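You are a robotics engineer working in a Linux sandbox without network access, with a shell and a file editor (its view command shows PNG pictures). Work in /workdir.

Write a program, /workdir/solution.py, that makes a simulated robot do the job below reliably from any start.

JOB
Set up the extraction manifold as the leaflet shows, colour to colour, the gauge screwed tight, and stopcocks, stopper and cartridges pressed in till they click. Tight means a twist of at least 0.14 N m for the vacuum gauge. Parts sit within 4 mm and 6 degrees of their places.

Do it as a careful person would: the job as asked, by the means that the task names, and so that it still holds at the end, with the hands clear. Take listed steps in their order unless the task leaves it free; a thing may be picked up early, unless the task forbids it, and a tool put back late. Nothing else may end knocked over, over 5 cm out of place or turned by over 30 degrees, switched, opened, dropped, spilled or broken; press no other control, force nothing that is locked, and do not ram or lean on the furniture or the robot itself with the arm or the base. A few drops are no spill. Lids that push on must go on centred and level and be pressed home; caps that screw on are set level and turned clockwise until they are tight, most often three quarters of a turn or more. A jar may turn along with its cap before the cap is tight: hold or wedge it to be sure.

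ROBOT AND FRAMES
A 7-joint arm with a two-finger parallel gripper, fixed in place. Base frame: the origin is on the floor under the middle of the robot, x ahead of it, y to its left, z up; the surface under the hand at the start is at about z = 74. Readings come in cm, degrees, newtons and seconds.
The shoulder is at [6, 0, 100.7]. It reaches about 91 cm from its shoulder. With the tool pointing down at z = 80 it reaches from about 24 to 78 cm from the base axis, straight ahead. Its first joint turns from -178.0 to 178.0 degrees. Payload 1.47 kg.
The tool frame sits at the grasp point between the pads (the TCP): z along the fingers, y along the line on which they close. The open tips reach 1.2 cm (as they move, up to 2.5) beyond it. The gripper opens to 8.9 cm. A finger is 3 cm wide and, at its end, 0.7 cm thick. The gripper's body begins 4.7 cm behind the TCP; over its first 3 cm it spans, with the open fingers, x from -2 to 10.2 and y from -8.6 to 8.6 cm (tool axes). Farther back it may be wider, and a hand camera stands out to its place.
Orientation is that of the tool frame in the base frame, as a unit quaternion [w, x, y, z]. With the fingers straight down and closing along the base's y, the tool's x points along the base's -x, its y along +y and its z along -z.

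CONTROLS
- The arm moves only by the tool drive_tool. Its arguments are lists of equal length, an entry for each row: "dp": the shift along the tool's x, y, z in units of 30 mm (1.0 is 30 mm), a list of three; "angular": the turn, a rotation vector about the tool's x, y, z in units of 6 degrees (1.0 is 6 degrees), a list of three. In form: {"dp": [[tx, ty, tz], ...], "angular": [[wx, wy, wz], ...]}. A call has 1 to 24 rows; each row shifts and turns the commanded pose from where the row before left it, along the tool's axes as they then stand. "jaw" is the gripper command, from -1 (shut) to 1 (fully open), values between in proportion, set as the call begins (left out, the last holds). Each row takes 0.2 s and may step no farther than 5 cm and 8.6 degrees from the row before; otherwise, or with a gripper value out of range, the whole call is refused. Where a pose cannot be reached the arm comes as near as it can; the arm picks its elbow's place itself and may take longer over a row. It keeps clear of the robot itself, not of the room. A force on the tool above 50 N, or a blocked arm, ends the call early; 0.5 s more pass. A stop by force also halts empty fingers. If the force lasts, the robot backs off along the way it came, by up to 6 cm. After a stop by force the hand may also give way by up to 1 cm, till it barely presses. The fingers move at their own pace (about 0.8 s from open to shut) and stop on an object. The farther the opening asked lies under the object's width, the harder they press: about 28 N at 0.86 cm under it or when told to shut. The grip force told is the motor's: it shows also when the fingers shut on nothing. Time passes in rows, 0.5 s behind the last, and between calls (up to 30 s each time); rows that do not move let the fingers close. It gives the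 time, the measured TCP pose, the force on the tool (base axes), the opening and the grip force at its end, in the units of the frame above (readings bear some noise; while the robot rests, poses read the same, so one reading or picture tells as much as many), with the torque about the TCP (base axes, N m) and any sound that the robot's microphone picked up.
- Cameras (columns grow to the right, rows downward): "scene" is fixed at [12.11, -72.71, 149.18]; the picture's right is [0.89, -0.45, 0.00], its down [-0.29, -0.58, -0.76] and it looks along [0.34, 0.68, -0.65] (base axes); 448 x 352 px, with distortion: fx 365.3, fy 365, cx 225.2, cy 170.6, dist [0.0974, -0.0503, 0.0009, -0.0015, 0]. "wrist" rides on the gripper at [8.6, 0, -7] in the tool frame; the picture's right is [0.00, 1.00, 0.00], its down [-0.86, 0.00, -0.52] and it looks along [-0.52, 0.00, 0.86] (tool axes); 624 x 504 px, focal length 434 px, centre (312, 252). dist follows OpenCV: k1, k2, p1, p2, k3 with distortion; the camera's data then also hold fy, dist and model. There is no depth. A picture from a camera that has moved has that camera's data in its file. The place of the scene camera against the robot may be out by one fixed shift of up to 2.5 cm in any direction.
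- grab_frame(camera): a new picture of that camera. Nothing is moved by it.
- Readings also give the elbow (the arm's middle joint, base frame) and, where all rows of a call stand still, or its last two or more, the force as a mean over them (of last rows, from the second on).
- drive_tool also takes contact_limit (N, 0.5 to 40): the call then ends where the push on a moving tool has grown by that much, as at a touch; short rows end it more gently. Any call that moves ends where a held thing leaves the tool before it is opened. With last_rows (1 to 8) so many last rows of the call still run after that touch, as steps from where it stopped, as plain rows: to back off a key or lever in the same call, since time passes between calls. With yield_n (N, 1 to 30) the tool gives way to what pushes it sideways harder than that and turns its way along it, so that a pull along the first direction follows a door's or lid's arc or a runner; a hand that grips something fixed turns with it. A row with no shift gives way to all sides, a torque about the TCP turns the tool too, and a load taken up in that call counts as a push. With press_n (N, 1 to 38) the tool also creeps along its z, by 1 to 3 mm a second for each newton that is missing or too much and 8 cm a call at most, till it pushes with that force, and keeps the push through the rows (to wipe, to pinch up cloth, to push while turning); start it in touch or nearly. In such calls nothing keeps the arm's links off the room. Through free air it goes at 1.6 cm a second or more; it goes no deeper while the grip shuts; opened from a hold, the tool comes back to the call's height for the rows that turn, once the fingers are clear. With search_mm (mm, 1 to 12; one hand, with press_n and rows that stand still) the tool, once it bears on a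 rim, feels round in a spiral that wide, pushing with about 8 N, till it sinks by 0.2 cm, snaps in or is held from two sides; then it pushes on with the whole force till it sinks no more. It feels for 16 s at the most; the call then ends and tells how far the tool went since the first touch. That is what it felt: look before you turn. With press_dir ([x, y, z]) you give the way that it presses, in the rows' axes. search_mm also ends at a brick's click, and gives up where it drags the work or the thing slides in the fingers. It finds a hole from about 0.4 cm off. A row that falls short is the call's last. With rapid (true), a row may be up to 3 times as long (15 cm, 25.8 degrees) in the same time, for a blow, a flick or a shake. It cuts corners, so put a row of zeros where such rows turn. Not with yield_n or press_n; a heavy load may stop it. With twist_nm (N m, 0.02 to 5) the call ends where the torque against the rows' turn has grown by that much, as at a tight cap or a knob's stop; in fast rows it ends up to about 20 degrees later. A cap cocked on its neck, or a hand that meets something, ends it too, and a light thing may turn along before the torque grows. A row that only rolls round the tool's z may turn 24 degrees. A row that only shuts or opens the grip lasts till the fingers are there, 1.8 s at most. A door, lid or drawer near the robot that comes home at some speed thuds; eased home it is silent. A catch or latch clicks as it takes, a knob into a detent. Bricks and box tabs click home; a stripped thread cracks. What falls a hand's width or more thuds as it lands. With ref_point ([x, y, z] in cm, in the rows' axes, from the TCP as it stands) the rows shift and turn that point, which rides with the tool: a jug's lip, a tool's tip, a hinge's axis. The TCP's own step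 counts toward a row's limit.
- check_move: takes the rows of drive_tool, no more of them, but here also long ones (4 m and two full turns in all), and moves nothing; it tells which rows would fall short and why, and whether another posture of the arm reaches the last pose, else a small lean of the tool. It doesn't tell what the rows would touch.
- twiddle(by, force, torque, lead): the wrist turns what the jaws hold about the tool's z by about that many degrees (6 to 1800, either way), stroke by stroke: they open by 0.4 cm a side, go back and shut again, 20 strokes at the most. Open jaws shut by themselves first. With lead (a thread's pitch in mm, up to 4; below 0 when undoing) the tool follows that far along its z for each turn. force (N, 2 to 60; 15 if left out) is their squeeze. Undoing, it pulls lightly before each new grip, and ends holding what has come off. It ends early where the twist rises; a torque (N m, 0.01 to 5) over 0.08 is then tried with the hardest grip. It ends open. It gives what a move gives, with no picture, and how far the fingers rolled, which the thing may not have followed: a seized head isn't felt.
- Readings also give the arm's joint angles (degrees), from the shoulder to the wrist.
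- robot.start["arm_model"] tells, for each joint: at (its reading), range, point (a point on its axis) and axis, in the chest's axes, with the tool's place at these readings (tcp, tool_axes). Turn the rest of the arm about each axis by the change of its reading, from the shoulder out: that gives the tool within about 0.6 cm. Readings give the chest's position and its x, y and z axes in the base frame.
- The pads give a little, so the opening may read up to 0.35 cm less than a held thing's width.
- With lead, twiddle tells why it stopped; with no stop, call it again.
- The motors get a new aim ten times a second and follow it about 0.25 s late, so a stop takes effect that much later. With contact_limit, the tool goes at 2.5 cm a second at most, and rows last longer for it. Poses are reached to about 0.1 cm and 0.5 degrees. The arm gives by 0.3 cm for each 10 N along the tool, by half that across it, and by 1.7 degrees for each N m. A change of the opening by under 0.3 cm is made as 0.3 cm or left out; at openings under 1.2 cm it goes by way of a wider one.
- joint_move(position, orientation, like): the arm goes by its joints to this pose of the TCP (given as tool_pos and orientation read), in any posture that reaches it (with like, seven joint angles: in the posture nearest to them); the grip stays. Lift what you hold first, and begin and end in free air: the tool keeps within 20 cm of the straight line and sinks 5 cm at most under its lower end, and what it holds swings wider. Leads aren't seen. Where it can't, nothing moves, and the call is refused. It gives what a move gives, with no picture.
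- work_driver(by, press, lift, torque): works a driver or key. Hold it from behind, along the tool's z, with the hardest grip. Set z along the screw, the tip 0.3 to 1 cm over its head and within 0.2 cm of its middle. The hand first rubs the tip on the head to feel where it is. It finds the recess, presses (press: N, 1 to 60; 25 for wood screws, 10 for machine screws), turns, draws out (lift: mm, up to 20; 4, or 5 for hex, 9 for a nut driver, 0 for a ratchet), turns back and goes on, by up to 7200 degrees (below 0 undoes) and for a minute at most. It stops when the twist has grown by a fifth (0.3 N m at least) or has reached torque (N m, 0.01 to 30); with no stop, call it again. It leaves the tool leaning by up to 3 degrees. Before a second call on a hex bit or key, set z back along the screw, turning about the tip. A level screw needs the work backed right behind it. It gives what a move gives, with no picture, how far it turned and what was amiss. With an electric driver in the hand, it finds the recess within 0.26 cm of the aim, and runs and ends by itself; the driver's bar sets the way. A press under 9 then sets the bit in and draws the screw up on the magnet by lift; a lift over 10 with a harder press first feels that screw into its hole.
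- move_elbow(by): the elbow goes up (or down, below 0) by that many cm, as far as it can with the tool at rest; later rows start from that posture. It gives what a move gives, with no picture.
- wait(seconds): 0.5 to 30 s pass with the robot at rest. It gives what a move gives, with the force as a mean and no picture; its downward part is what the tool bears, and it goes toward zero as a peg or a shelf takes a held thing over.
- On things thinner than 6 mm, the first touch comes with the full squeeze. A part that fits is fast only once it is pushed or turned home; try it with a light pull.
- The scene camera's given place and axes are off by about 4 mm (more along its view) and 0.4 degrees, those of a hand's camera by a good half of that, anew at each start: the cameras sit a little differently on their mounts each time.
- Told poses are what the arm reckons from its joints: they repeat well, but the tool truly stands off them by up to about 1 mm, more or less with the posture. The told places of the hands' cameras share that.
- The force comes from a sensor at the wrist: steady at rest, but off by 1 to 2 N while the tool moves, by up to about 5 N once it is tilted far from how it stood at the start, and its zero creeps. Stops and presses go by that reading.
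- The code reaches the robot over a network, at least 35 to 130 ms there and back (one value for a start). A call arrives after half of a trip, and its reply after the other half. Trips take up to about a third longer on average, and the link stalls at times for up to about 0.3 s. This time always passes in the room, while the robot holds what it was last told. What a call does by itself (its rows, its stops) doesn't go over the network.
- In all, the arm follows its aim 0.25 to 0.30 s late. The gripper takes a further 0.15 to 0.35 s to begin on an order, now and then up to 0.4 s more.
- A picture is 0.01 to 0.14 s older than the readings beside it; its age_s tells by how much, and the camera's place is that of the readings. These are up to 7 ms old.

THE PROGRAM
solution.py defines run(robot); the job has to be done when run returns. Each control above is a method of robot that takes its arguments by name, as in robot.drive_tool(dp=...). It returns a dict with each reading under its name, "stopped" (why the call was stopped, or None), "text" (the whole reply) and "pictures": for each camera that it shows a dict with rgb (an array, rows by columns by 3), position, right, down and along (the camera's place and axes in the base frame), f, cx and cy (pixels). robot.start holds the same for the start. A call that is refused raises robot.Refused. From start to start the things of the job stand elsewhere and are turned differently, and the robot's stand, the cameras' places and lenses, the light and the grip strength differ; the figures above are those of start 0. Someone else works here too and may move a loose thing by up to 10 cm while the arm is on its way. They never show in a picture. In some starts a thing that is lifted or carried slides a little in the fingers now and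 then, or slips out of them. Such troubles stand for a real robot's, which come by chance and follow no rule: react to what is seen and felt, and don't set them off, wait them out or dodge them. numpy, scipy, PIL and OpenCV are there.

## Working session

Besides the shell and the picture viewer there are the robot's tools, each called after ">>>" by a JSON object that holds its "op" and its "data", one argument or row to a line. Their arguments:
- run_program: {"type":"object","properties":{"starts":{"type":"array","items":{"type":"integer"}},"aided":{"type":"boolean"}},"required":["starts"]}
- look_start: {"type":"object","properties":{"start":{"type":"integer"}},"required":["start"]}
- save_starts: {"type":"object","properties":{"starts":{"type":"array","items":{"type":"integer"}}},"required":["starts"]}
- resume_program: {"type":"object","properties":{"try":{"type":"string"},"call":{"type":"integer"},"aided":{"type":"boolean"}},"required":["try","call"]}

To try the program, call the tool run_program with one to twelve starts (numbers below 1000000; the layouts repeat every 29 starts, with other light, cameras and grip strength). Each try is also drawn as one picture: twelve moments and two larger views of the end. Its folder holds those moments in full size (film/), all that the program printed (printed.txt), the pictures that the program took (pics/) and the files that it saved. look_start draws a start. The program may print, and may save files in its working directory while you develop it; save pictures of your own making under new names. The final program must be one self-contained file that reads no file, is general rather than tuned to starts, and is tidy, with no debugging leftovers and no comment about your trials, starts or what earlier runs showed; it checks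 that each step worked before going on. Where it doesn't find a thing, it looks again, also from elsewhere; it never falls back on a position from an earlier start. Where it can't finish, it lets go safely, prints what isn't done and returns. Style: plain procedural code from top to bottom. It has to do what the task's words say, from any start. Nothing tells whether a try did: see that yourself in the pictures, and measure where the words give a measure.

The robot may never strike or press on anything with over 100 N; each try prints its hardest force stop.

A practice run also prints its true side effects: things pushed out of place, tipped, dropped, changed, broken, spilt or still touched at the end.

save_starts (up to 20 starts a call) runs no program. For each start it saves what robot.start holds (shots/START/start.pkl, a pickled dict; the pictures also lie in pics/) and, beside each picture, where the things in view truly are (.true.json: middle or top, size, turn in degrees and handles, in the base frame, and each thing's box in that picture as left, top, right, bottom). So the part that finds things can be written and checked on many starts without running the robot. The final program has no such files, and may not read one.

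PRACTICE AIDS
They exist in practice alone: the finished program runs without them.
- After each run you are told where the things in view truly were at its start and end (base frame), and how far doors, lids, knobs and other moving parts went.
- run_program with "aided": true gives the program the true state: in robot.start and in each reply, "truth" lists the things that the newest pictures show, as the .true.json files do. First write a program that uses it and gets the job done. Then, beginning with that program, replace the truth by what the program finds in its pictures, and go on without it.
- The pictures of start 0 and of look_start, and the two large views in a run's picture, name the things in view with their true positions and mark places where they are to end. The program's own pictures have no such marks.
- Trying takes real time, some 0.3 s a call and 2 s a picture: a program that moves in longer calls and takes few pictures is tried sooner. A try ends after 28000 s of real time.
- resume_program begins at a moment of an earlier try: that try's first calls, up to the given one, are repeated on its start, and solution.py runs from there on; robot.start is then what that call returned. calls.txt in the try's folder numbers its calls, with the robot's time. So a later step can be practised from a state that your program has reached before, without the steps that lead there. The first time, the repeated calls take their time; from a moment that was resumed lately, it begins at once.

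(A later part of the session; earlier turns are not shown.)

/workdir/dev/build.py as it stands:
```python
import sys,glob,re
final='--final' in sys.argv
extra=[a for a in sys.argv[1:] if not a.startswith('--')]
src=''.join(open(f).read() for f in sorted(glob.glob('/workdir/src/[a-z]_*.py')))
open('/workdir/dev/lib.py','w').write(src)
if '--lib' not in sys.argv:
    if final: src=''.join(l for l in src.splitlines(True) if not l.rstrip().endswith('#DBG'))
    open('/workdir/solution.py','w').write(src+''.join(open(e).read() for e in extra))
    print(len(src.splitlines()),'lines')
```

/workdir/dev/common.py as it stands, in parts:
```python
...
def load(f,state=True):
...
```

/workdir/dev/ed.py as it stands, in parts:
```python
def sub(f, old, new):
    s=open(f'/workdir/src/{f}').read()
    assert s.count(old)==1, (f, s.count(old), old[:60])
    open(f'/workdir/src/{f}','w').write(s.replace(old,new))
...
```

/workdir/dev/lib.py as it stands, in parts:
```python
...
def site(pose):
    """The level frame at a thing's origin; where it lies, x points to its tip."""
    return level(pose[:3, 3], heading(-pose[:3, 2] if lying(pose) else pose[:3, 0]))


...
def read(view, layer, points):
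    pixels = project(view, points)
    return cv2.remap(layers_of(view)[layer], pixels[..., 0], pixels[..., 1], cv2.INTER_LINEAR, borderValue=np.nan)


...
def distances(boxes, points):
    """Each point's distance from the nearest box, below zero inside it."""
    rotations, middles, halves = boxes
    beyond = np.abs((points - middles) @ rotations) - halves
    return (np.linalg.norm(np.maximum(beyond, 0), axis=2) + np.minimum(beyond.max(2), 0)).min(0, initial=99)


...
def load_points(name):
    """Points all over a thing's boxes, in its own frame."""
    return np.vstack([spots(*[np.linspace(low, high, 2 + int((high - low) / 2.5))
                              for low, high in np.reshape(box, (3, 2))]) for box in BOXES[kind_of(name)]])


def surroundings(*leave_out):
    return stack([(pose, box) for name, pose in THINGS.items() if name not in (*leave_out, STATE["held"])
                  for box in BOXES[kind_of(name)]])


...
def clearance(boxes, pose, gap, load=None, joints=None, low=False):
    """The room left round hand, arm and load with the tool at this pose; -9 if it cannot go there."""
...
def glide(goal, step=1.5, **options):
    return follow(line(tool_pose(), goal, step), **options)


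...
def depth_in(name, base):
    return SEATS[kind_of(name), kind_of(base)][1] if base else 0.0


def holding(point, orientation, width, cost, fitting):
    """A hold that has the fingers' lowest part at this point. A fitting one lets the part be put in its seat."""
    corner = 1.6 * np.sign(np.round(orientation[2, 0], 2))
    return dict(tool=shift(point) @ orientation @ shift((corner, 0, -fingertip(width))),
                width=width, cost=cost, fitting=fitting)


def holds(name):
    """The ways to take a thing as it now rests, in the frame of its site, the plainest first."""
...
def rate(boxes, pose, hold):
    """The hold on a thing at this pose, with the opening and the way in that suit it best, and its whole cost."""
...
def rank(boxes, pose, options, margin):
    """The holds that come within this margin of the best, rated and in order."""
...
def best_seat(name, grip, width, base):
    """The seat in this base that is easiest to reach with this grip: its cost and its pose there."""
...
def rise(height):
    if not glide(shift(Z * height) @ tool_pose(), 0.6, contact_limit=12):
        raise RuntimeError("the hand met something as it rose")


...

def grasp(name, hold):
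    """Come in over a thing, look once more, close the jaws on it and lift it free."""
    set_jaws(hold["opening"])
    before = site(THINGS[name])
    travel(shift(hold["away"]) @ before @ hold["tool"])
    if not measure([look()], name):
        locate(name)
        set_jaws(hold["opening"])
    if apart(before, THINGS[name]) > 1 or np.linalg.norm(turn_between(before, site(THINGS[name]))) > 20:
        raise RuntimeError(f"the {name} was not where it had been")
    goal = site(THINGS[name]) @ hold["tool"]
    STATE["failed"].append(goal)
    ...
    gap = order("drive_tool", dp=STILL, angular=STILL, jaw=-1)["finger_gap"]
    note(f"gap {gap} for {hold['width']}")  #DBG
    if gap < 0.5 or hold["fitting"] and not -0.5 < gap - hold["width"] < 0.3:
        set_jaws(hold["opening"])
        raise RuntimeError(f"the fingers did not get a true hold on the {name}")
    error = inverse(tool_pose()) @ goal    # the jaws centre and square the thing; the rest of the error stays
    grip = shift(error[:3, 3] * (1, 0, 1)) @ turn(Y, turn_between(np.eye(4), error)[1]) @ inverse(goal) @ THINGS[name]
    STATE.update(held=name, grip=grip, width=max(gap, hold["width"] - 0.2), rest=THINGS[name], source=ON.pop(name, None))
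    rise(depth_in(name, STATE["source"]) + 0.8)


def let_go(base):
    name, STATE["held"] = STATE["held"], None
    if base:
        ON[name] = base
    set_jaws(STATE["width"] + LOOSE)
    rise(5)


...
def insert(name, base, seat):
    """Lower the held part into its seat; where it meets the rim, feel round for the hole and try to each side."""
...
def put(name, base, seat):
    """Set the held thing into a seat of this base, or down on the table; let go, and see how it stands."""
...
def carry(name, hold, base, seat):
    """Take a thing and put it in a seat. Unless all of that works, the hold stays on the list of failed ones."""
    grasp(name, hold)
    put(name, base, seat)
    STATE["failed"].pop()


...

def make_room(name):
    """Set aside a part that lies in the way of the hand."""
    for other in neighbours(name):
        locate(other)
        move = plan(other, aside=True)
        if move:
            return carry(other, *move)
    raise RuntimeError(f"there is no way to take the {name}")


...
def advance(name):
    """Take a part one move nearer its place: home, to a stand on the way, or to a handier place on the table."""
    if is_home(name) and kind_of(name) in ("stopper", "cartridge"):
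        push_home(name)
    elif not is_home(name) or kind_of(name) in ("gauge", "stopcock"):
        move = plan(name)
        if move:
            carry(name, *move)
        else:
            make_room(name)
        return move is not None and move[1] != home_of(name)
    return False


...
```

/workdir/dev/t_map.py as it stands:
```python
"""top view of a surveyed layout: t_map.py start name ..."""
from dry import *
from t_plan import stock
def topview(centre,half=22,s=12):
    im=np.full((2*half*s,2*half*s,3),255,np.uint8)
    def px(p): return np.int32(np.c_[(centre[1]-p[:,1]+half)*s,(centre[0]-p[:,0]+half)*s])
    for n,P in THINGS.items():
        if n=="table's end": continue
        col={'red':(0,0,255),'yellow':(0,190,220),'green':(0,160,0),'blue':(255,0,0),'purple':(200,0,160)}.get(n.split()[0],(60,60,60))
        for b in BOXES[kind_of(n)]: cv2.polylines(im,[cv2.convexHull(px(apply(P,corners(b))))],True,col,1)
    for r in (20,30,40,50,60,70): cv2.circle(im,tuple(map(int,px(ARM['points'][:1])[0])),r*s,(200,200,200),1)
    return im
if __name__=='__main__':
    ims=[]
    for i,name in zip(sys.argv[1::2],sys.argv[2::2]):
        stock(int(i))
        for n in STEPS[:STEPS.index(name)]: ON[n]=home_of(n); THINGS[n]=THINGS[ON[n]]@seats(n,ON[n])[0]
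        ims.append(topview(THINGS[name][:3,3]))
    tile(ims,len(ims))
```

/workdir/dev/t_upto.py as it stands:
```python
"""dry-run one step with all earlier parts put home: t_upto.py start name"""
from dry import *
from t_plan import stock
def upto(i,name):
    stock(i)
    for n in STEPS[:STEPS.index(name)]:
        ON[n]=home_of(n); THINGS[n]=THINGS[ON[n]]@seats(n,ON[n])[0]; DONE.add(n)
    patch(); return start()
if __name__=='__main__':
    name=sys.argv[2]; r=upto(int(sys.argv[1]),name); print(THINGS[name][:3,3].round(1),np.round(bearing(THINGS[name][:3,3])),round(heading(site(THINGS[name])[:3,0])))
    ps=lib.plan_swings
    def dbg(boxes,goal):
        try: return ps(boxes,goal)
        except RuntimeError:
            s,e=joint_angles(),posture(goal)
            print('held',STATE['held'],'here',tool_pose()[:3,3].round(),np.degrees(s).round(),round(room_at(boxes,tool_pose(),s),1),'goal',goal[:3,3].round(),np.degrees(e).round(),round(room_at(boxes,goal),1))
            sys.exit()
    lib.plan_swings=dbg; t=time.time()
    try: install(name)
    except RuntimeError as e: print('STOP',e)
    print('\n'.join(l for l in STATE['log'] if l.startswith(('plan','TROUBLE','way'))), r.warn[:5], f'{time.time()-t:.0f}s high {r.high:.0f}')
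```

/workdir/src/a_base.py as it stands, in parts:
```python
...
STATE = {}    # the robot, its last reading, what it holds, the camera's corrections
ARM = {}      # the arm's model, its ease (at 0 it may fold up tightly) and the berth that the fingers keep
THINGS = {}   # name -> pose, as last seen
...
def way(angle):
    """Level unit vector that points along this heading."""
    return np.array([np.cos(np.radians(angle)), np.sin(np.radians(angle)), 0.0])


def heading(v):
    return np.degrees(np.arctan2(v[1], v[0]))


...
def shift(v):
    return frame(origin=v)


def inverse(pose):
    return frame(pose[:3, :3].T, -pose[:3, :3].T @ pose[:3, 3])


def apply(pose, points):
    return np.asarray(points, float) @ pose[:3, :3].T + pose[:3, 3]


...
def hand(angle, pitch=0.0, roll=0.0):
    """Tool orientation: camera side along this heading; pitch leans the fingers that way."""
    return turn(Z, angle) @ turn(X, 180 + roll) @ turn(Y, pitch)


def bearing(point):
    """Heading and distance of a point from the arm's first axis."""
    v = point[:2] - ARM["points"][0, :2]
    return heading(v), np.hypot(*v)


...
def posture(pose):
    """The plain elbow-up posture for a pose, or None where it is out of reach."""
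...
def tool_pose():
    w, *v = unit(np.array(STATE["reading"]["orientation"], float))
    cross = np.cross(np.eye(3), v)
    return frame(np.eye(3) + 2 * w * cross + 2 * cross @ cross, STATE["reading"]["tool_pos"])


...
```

```bash
cd /workdir && python dev/build.py && python dev/build.py --lib; cd dev && cat t_plan.py && ls /tmp/things*.pkl; timeout 500 python t_upto.py 5 lid; python t_map.py 5 lid
```

```text
1793 lines
from common import *
# dry run of the planner on surveyed layouts
def stock(i):
    reset(i); THINGS.update(pickle.load(open(f'/tmp/things{i}.pkl','rb')))
    THINGS['brass']=THINGS['tank']; ON['brass']='tank'
    sv=lib.survey; lib.survey=lambda o:[]; take_stock(); lib.survey=sv
    for c,x in zip(('green','red','purple','blue','yellow'),HOLES['tube stand'][0]): THINGS[f'{c} tube']=THINGS['tube stand']@shift((x,0,10.5)); ON[f'{c} tube']='tube stand'
if __name__=='__main__':
  for i in map(int,sys.argv[1:]):
    stock(i); out=[]; t0=time.time()
    for n in STEPS:
        o=[]
        for k in range(4):
            t=time.time()
            try: hold,base,seat=plan(n)
            except RuntimeError as e: o.append('FAIL'); base=home_of(n); seat=seats(n,base)[0]
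            else: o.append(f"{'T' if base is None else 'H' if base==home_of(n) else 'S'}{STATE['log'][-1].split('cost ')[1].split()[0]}"+(f'({time.time()-t:.0f}s)' if time.time()-t>4 else ''))
            ON.pop(n,None); THINGS[n]=seat if base is None else THINGS[base]@seat
            if base: ON[n]=base
            if base==home_of(n): DONE.add(n); break
        out.append(''.join(w[0] for w in n.split())+':'+','.join(o))
    print(i,f'{time.time()-t0:.0f}s',len(STATE['spots']),' '.join(out),flush=True)
/tmp/things0.pkl
/tmp/things1.pkl
/tmp/things10.pkl
/tmp/things11.pkl
/tmp/things12.pkl
/tmp/things2.pkl
/tmp/things3.pkl
/tmp/things4.pkl
/tmp/things5.pkl
/tmp/things6.pkl
/tmp/things7.pkl
/tmp/things8.pkl
/tmp/things9.pkl
[75.  52.2 74. ] [37. 87.] 169
At the lid: there is no way to take the lid.
At the lid: there is no way to take the lid.
At the lid: there is no way to take the lid.
At the lid: there is no way to take the lid.
At the lid: there is no way to take the lid.
At the lid: there is no way to take the lid.
At the lid: there is no way to take the lid.
At the lid: there is no way to take the lid.
STOP the lid could not be put in its place
TROUBLE lid: there is no way to take the lid
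TROUBLE lid: there is no way to take the lid
TROUBLE lid: there is no way to take the lid
TROUBLE lid: there is no way to take the lid
TROUBLE lid: there is no way to take the lid
TROUBLE lid: there is no way to take the lid
TROUBLE lid: there is no way to take the lid
TROUBLE lid: there is no way to take the lid [] 2s high 0
```

View /workdir/v/a.png

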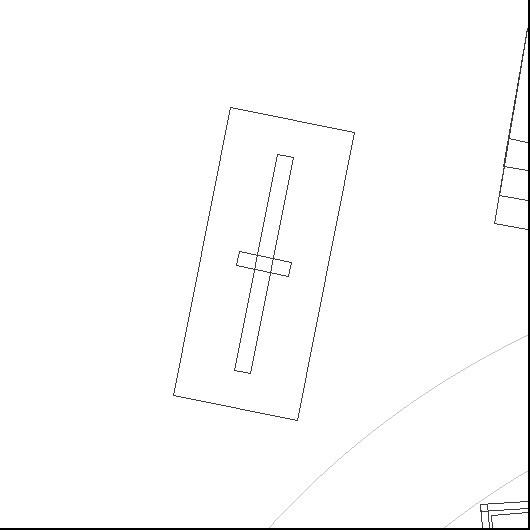

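```bash
cd /workdir && ls shots | head -40; python - <<'E'
import json,glob,pickle
import numpy as np
for i in range(15):
    for f in glob.glob(f'shots/{i}/pics/*scene*.true.json'):
        d=json.load(open(f))
        things=d if isinstance(d,list) else d.get('things',d)
        for t in things:
            if 'lid' in t.get('name','') : print(i,t)
E
```

```text
0
1
10
11
12
13
14
2
3
4
5
6
7
8
9
0 {'name': 'manifold lid', 'centre': [71.1, 50.6, 77.3], 'size': [24.5, 10.5, 6.6], 'yaw': -31.0, 'tilt': 0, 'foot_top_z': [74.0, 80.6], 'box': [187, 75, 249, 97]}
1 {'name': 'manifold lid', 'centre': [55.9, 32.6, 77.3], 'size': [24.5, 10.5, 6.6], 'yaw': -107.0, 'tilt': 0, 'foot_top_z': [74.0, 80.6], 'box': [275, 37, 312, 91]}
2 {'name': 'manifold lid', 'centre': [25.5, 72.2, 77.3], 'size': [24.5, 10.5, 6.6], 'yaw': -44.0, 'tilt': 0, 'foot_top_z': [74.0, 80.6], 'box': [80, 174, 169, 253]}
3 {'name': 'manifold lid', 'centre': [60.3, 39.6, 77.3], 'size': [24.5, 10.5, 6.6], 'yaw': -86.0, 'tilt': 0, 'foot_top_z': [74.0, 80.6], 'box': [59, 217, 161, 327]}
4 {'name': 'manifold lid', 'centre': [69.5, 47.3, 77.3], 'size': [24.5, 10.5, 6.6], 'yaw': -22.0, 'tilt': 0, 'foot_top_z': [74.0, 80.6], 'box': [73, 165, 132, 244]}
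5 {'name': 'manifold lid', 'centre': [75.0, 52.3, 77.3], 'size': [24.5, 10.5, 6.6], 'yaw': 169.0, 'tilt': 0, 'foot_top_z': [74.0, 80.6], 'box': [66, 229, 170, 290]}
6 {'name': 'manifold lid', 'centre': [15.9, 81.9, 77.3], 'size': [24.5, 10.5, 6.6], 'yaw': 126.0, 'tilt': 0, 'foot_top_z': [74.0, 80.6], 'box': [69, 174, 162, 240]}
7 {'name': 'manifold lid', 'centre': [65.9, 49.7, 77.3], 'size': [24.5, 10.5, 6.6], 'yaw': -76.0, 'tilt': 0, 'foot_top_z': [74.0, 80.6], 'box': [89, 215, 163, 311]}
8 {'name': 'manifold lid', 'centre': [26.4, 81.0, 77.3], 'size': [24.5, 10.5, 6.6], 'yaw': 44.0, 'tilt': 0, 'foot_top_z': [74.0, 80.6], 'box': [162, 73, 229, 116]}
9 {'name': 'manifold lid', 'centre': [61.7, 39.9, 77.3], 'size': [24.5, 10.5, 6.6], 'yaw': -89.0, 'tilt': 0, 'foot_top_z': [74.0, 80.6], 'box': [79, 202, 172, 285]}
10 {'name': 'manifold lid', 'centre': [65.8, 48.8, 77.3], 'size': [24.5, 10.5, 6.6], 'yaw': 75.0, 'tilt': 0, 'foot_top_z': [74.0, 80.6], 'box': [79, 185, 165, 240]}
11 {'name': 'manifold lid', 'centre': [22.6, 81.7, 77.3], 'size': [24.5, 10.5, 6.6], 'yaw': 27.0, 'tilt': 0, 'foot_top_z': [74.0, 80.6], 'box': [180, 67, 249, 96]}
12 {'name': 'manifold lid', 'centre': [21.6, 77.8, 77.3], 'size': [24.5, 10.5, 6.6], 'yaw': 58.0, 'tilt': 0, 'foot_top_z': [74.0, 80.6], 'box': [77, 228, 176, 283]}
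13 {'name': 'manifold lid', 'centre': [61.5, 39.0, 77.3], 'size': [24.5, 10.5, 6.6], 'yaw': -79.0, 'tilt': 0, 'foot_top_z': [74.0, 80.6], 'box': [95, 191, 173, 268]}
14 {'name': 'manifold lid', 'centre': [60.0, 42.7, 77.3], 'size': [24.5, 10.5, 6.6], 'yaw': -98.0, 'tilt': 0, 'foot_top_z': [74.0, 80.6], 'box': [103, 196, 188, 288]}
```

```bash
cd /workdir/dev && cat > /tmp/l5.py <<'E'
import sys; sys.path.insert(0,'/workdir/dev')
from t_upto import *
r=upto(5,'lid'); name='lid'
print('tank',THINGS['tank'][:3,3].round(),heading(THINGS['tank'][:3,0]), bearing(THINGS['tank'][:3,3]))
for ease in (1,0):
    ARM.update(ease=ease,berth=.15)
    boxes=surroundings()
    for h in holds(name):
        rt=rate(boxes,THINGS[name],h)
        tool=site(THINGS[name])@h['tool']
        wrist=apply(tool,[0,0,-25])
        grip=inverse(tool)@THINGS[name]
        print(ease,round(np.degrees(np.arcsin(h['tool'][2,0]))),round(heading(h['tool'][:3,0])),'wristdist',round(np.linalg.norm(wrist-ARM['points'][1]),1),'post',posture(tool) is not None,'clear',round(clearance(boxes,tool,h['width']+.6,low=True,joints=np.zeros(7)+.3),2),'cost',round(rt['cost'],1),'seat',round(best_seat(name,grip,h['width'],'tank')[0],1))
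E
python /tmp/l5.py
```

```text
tank [51. 22. 74.] -86.40502802926443 (np.float64(26.264327473618415), np.float64(50.1452141097029))
1 0 90 wristdist 86.8 post False clear 0.15 cost inf seat 0.2
1 0 0 wristdist 86.7 post False clear 0.15 cost inf seat 1.1
1 0 -90 wristdist 86.8 post False clear 0.15 cost inf seat inf
1 0 180 wristdist 86.7 post False clear 0.15 cost inf seat 0.7
1 12 90 wristdist 89.9 post False clear 0.15 cost inf seat 0.3
1 12 0 wristdist 89.5 post False clear 0.15 cost inf seat 1.2
1 12 -90 wristdist 83.7 post False clear 0.15 cost inf seat inf
1 12 180 wristdist 84.0 post False clear 0.15 cost inf seat 0.9
1 24 90 wristdist 94.1 post False clear 0.15 cost inf seat 0.9
1 24 0 wristdist 93.3 post False clear 0.15 cost inf seat 1.4
1 24 -90 wristdist 79.7 post False clear 0.15 cost inf seat inf
1 24 180 wristdist 80.5 post False clear 0.15 cost inf seat 1.2
1 36 90 wristdist 98.2 post False clear 0.15 cost inf seat 2.0
1 36 0 wristdist 97.0 post False clear 0.15 cost inf seat 1.5
1 36 -90 wristdist 76.1 post False clear 0.15 cost inf seat inf
1 36 180 wristdist 77.5 post False clear 0.15 cost inf seat 1.4
1 48 90 wristdist 101.8 post False clear 0.15 cost inf seat 3.1
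1 48 0 wristdist 100.4 post False clear 0.15 cost inf seat 1.6
1 48 -90 wristdist 73.2 post False clear 0.15 cost inf seat inf
1 48 -180 wristdist 75.2 post False clear 0.15 cost inf seat 1.7
1 -12 90 wristdist 83.7 post False clear 0.15 cost inf seat 0.2
1 -12 0 wristdist 84.0 post False clear 0.15 cost inf seat 1.1
1 -12 -90 wristdist 89.9 post False clear 0.15 cost inf seat inf
1 -12 180 wristdist 89.5 post False clear 0.15 cost inf seat 0.7
1 -24 90 wristdist 79.7 post False clear 0.15 cost inf seat 0.2
1 -24 0 wristdist 80.5 post False clear 0.15 cost inf seat 1.1
1 -24 -90 wristdist 94.1 post False clear 0.15 cost inf seat 1.7
1 -24 180 wristdist 93.3 post False clear 0.15 cost inf seat 0.7
0 0 90 wristdist 86.8 post False clear 0.15 cost inf seat 0.2
0 0 0 wristdist 86.7 post False clear 0.15 cost inf seat 1.1
0 0 -90 wristdist 86.8 post False clear 0.15 cost inf seat 1.3
0 0 180 wristdist 86.7 post False clear 0.15 cost inf seat 0.7
0 12 90 wristdist 89.9 post False clear 0.15 cost inf seat 0.3
0 12 0 wristdist 89.5 post False clear 0.15 cost inf seat 1.2
0 12 -90 wristdist 83.7 post False clear 0.15 cost inf seat 1.4
0 12 180 wristdist 84.0 post False clear 0.15 cost inf seat 0.9
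0 24 90 wristdist 94.1 post False clear 0.15 cost inf seat 0.9
0 24 0 wristdist 93.3 post False clear 0.15 cost inf seat 1.4
0 24 -90 wristdist 79.7 post False clear 0.15 cost inf seat 1.4
0 24 180 wristdist 80.5 post False clear 0.15 cost inf seat 1.2
0 36 90 wristdist 98.2 post False clear 0.15 cost inf seat 2.0
0 36 0 wristdist 97.0 post False clear 0.15 cost inf seat 1.5
0 36 -90 wristdist 76.1 post False clear 0.15 cost inf seat 1.4
0 36 180 wristdist 77.5 post False clear 0.15 cost inf seat 1.4
0 48 90 wristdist 101.8 post False clear 0.15 cost inf seat 3.1
0 48 0 wristdist 100.4 post False clear 0.15 cost inf seat 1.6
0 48 -90 wristdist 73.2 post False clear 0.15 cost inf seat inf
0 48 -180 wristdist 75.2 post False clear 0.15 cost inf seat 1.7
0 -12 90 wristdist 83.7 post False clear 0.15 cost inf seat 0.2
0 -12 0 wristdist 84.0 post False clear 0.15 cost inf seat 1.1
0 -12 -90 wristdist 89.9 post False clear 0.15 cost inf seat inf
0 -12 180 wristdist 89.5 post False clear 0.15 cost inf seat 0.7
0 -24 90 wristdist 79.7 post False clear 0.15 cost inf seat 0.2
0 -24 0 wristdist 80.5 post False clear 0.15 cost inf seat 1.1
0 -24 -90 wristdist 94.1 post False clear 0.15 cost inf seat 1.7
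0 -24 180 wristdist 93.3 post False clear 0.15 cost inf seat 0.7
```

```bash
cd /workdir && cat dev/ed.py && python - <<'E'
import sys; sys.path.insert(0,'dev')
from ed import *
sub('g_handling','''    """Come in over a thing, look once more, close the jaws on it and lift it free."""''','''    """Come in over a thing, look once more and close the jaws on it."""''')
sub('g_handling','''    rise(depth_in(name, STATE["source"]) + 0.8)


def let_go''','''

def let_go''')
sub('g_handling','''    grasp(name, hold)
    put(name, base, seat)
''','''    grasp(name, hold)
    rise(depth_in(name, STATE["source"]) + 0.8)
    put(name, base, seat)
''')
sub('g_handling','''def make_room(name):''','''def pull_lid_near():
    """Pinch an end port of the lid, whose grip is out of reach, and slide it toward the robot."""
    pose, boxes, load = THINGS["lid"], surroundings("lid"), load_points("lid")
    hold = rank(boxes, pose, [holding((x, 0, 4.15), hand(angle, pitch), 1.3, pitch / 15, False) for x in (-8.5, 8.5)
                              for angle in range(0, 360, 15) for pitch in (24, 36, 48, 60)], 0)[0]
    for length, aside in itertools.product((12, 8, 4), (0, 25, -25, 50, -50)):
        slide = -length * way(bearing(pose[:3, 3])[0] + aside)
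        if hold["cost"] < np.inf and all(
                distances(boxes, apply(shift(slide * share) @ pose, load)).min() > 1.5
                and clearance(boxes, shift(slide * share) @ pose @ hold["tool"], 2.5) > 0.5 for share in (0.3, 0.6, 1)):
            grasp("lid", hold)
            glide(shift(slide + 0.1 * Z) @ tool_pose(), 0.5, contact_limit=10)
            return let_go(None)
    raise RuntimeError("the lid is out of reach")


def make_room(name):''')
sub('h_steps','''            carry(name, *move)
        else:''','''            carry(name, *move)
        elif name == "lid" and bearing(THINGS[name][:3, 3])[1] > 70:
            pull_lid_near()
        else:''')
E
python dev/build.py --lib; python dev/build.py; cd dev; timeout 500 python t_upto.py 5 lid
```

```text
def sub(f, old, new):
    s=open(f'/workdir/src/{f}').read()
    assert s.count(old)==1, (f, s.count(old), old[:60])
    open(f'/workdir/src/{f}','w').write(s.replace(old,new))
def between(f, a, b, new):
    s=open(f'/workdir/src/{f}').read()
    i=s.index(a); j=s.index(b,i+1) if b else len(s)
    open(f'/workdir/src/{f}','w').write(s[:i]+new+s[j:])
1793 lines
[75.  52.2 74. ] [37. 87.] 169
At the lid: there is no way to take the lid.
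At the lid: there is no way to take the lid.
At the lid: there is no way to take the lid.
At the lid: there is no way to take the lid.
At the lid: there is no way to take the lid.
At the lid: there is no way to take the lid.
At the lid: there is no way to take the lid.
At the lid: there is no way to take the lid.
STOP the lid could not be put in its place
TROUBLE lid: there is no way to take the lid
TROUBLE lid: there is no way to take the lid
TROUBLE lid: there is no way to take the lid
TROUBLE lid: there is no way to take the lid
TROUBLE lid: there is no way to take the lid
TROUBLE lid: there is no way to take the lid
TROUBLE lid: there is no way to take the lid
TROUBLE lid: there is no way to take the lid [] 2s high 0Traceback (most recent call last):
  File "<stdin>", line 3, in <module>
  File "/workdir/dev/ed.py", line 2, in sub
    s=open(f'/workdir/src/{f}').read()
      ~~~~^^^^^^^^^^^^^^^^^^^^^
FileNotFoundError: [Errno 2] No such file or directory: '/workdir/src/g_handling'
```

```bash
cd /workdir && cat > dev/ed.py <<'E'
def path(f): return f'/workdir/src/{f}'+('' if f.endswith('.py') else '.py')
def sub(f, old, new):
    s=open(path(f)).read()
    assert s.count(old)==1, (f, s.count(old), old[:60])
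    open(path(f),'w').write(s.replace(old,new))
def between(f, a, b, new):
    s=open(path(f)).read()
    i=s.index(a); j=s.index(b,i+1) if b else len(s)
    open(path(f),'w').write(s[:i]+new+s[j:])
E
python - <<'E'
import sys; sys.path.insert(0,'dev')
from ed import *
sub('g_handling','''    """Come in over a thing, look once more, close the jaws on it and lift it free."""''','''    """Come in over a thing, look once more and close the jaws on it."""''')
sub('g_handling','''    rise(depth_in(name, STATE["source"]) + 0.8)


def let_go''','''

def let_go''')
sub('g_handling','''    grasp(name, hold)
    put(name, base, seat)
''','''    grasp(name, hold)
    rise(depth_in(name, STATE["source"]) + 0.8)
    put(name, base, seat)
''')
sub('g_handling','''def make_room(name):''','''def pull_lid_near():
    """Pinch an end port of the lid, whose grip is out of reach, and slide it toward the robot."""
    pose, boxes, load = THINGS["lid"], surroundings("lid"), load_points("lid")
    hold = rank(boxes, pose, [holding((x, 0, 4.15), hand(angle, pitch), 1.3, pitch / 15, False) for x in (-8.5, 8.5)
                              for angle in range(0, 360, 15) for pitch in (24, 36, 48, 60)], 0)[0]
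    for length, aside in itertools.product((12, 8, 4), (0, 25, -25, 50, -50)):
        slide = -length * way(bearing(pose[:3, 3])[0] + aside)
        if hold["cost"] < np.inf and all(
                distances(boxes, apply(shift(slide * share) @ pose, load)).min() > 1.5
                and clearance(boxes, shift(slide * share) @ pose @ hold["tool"], 2.5) > 0.5 for share in (0.3, 0.6, 1)):
            grasp("lid", hold)
            glide(shift(slide + 0.1 * Z) @ tool_pose(), 0.5, contact_limit=10)
            return let_go(None)
    raise RuntimeError("the lid is out of reach")


def make_room(name):''')
sub('h_steps','''            carry(name, *move)
        else:''','''            carry(name, *move)
        elif name == "lid" and bearing(THINGS[name][:3, 3])[1] > 70:
            pull_lid_near()
        else:''')
E
python dev/build.py --lib; python dev/build.py; cd dev; timeout 500 python t_upto.py 5 lid
```

```text
1811 lines
[75.  52.2 74. ] [37. 87.] 169
plan lid -> tank cost 4.2 ease 1 berth 0.15 hold 4.0 w1.2 pitch -12 head 90 seat [ 0.  0. 10.] 0 [] 2s high 107
```

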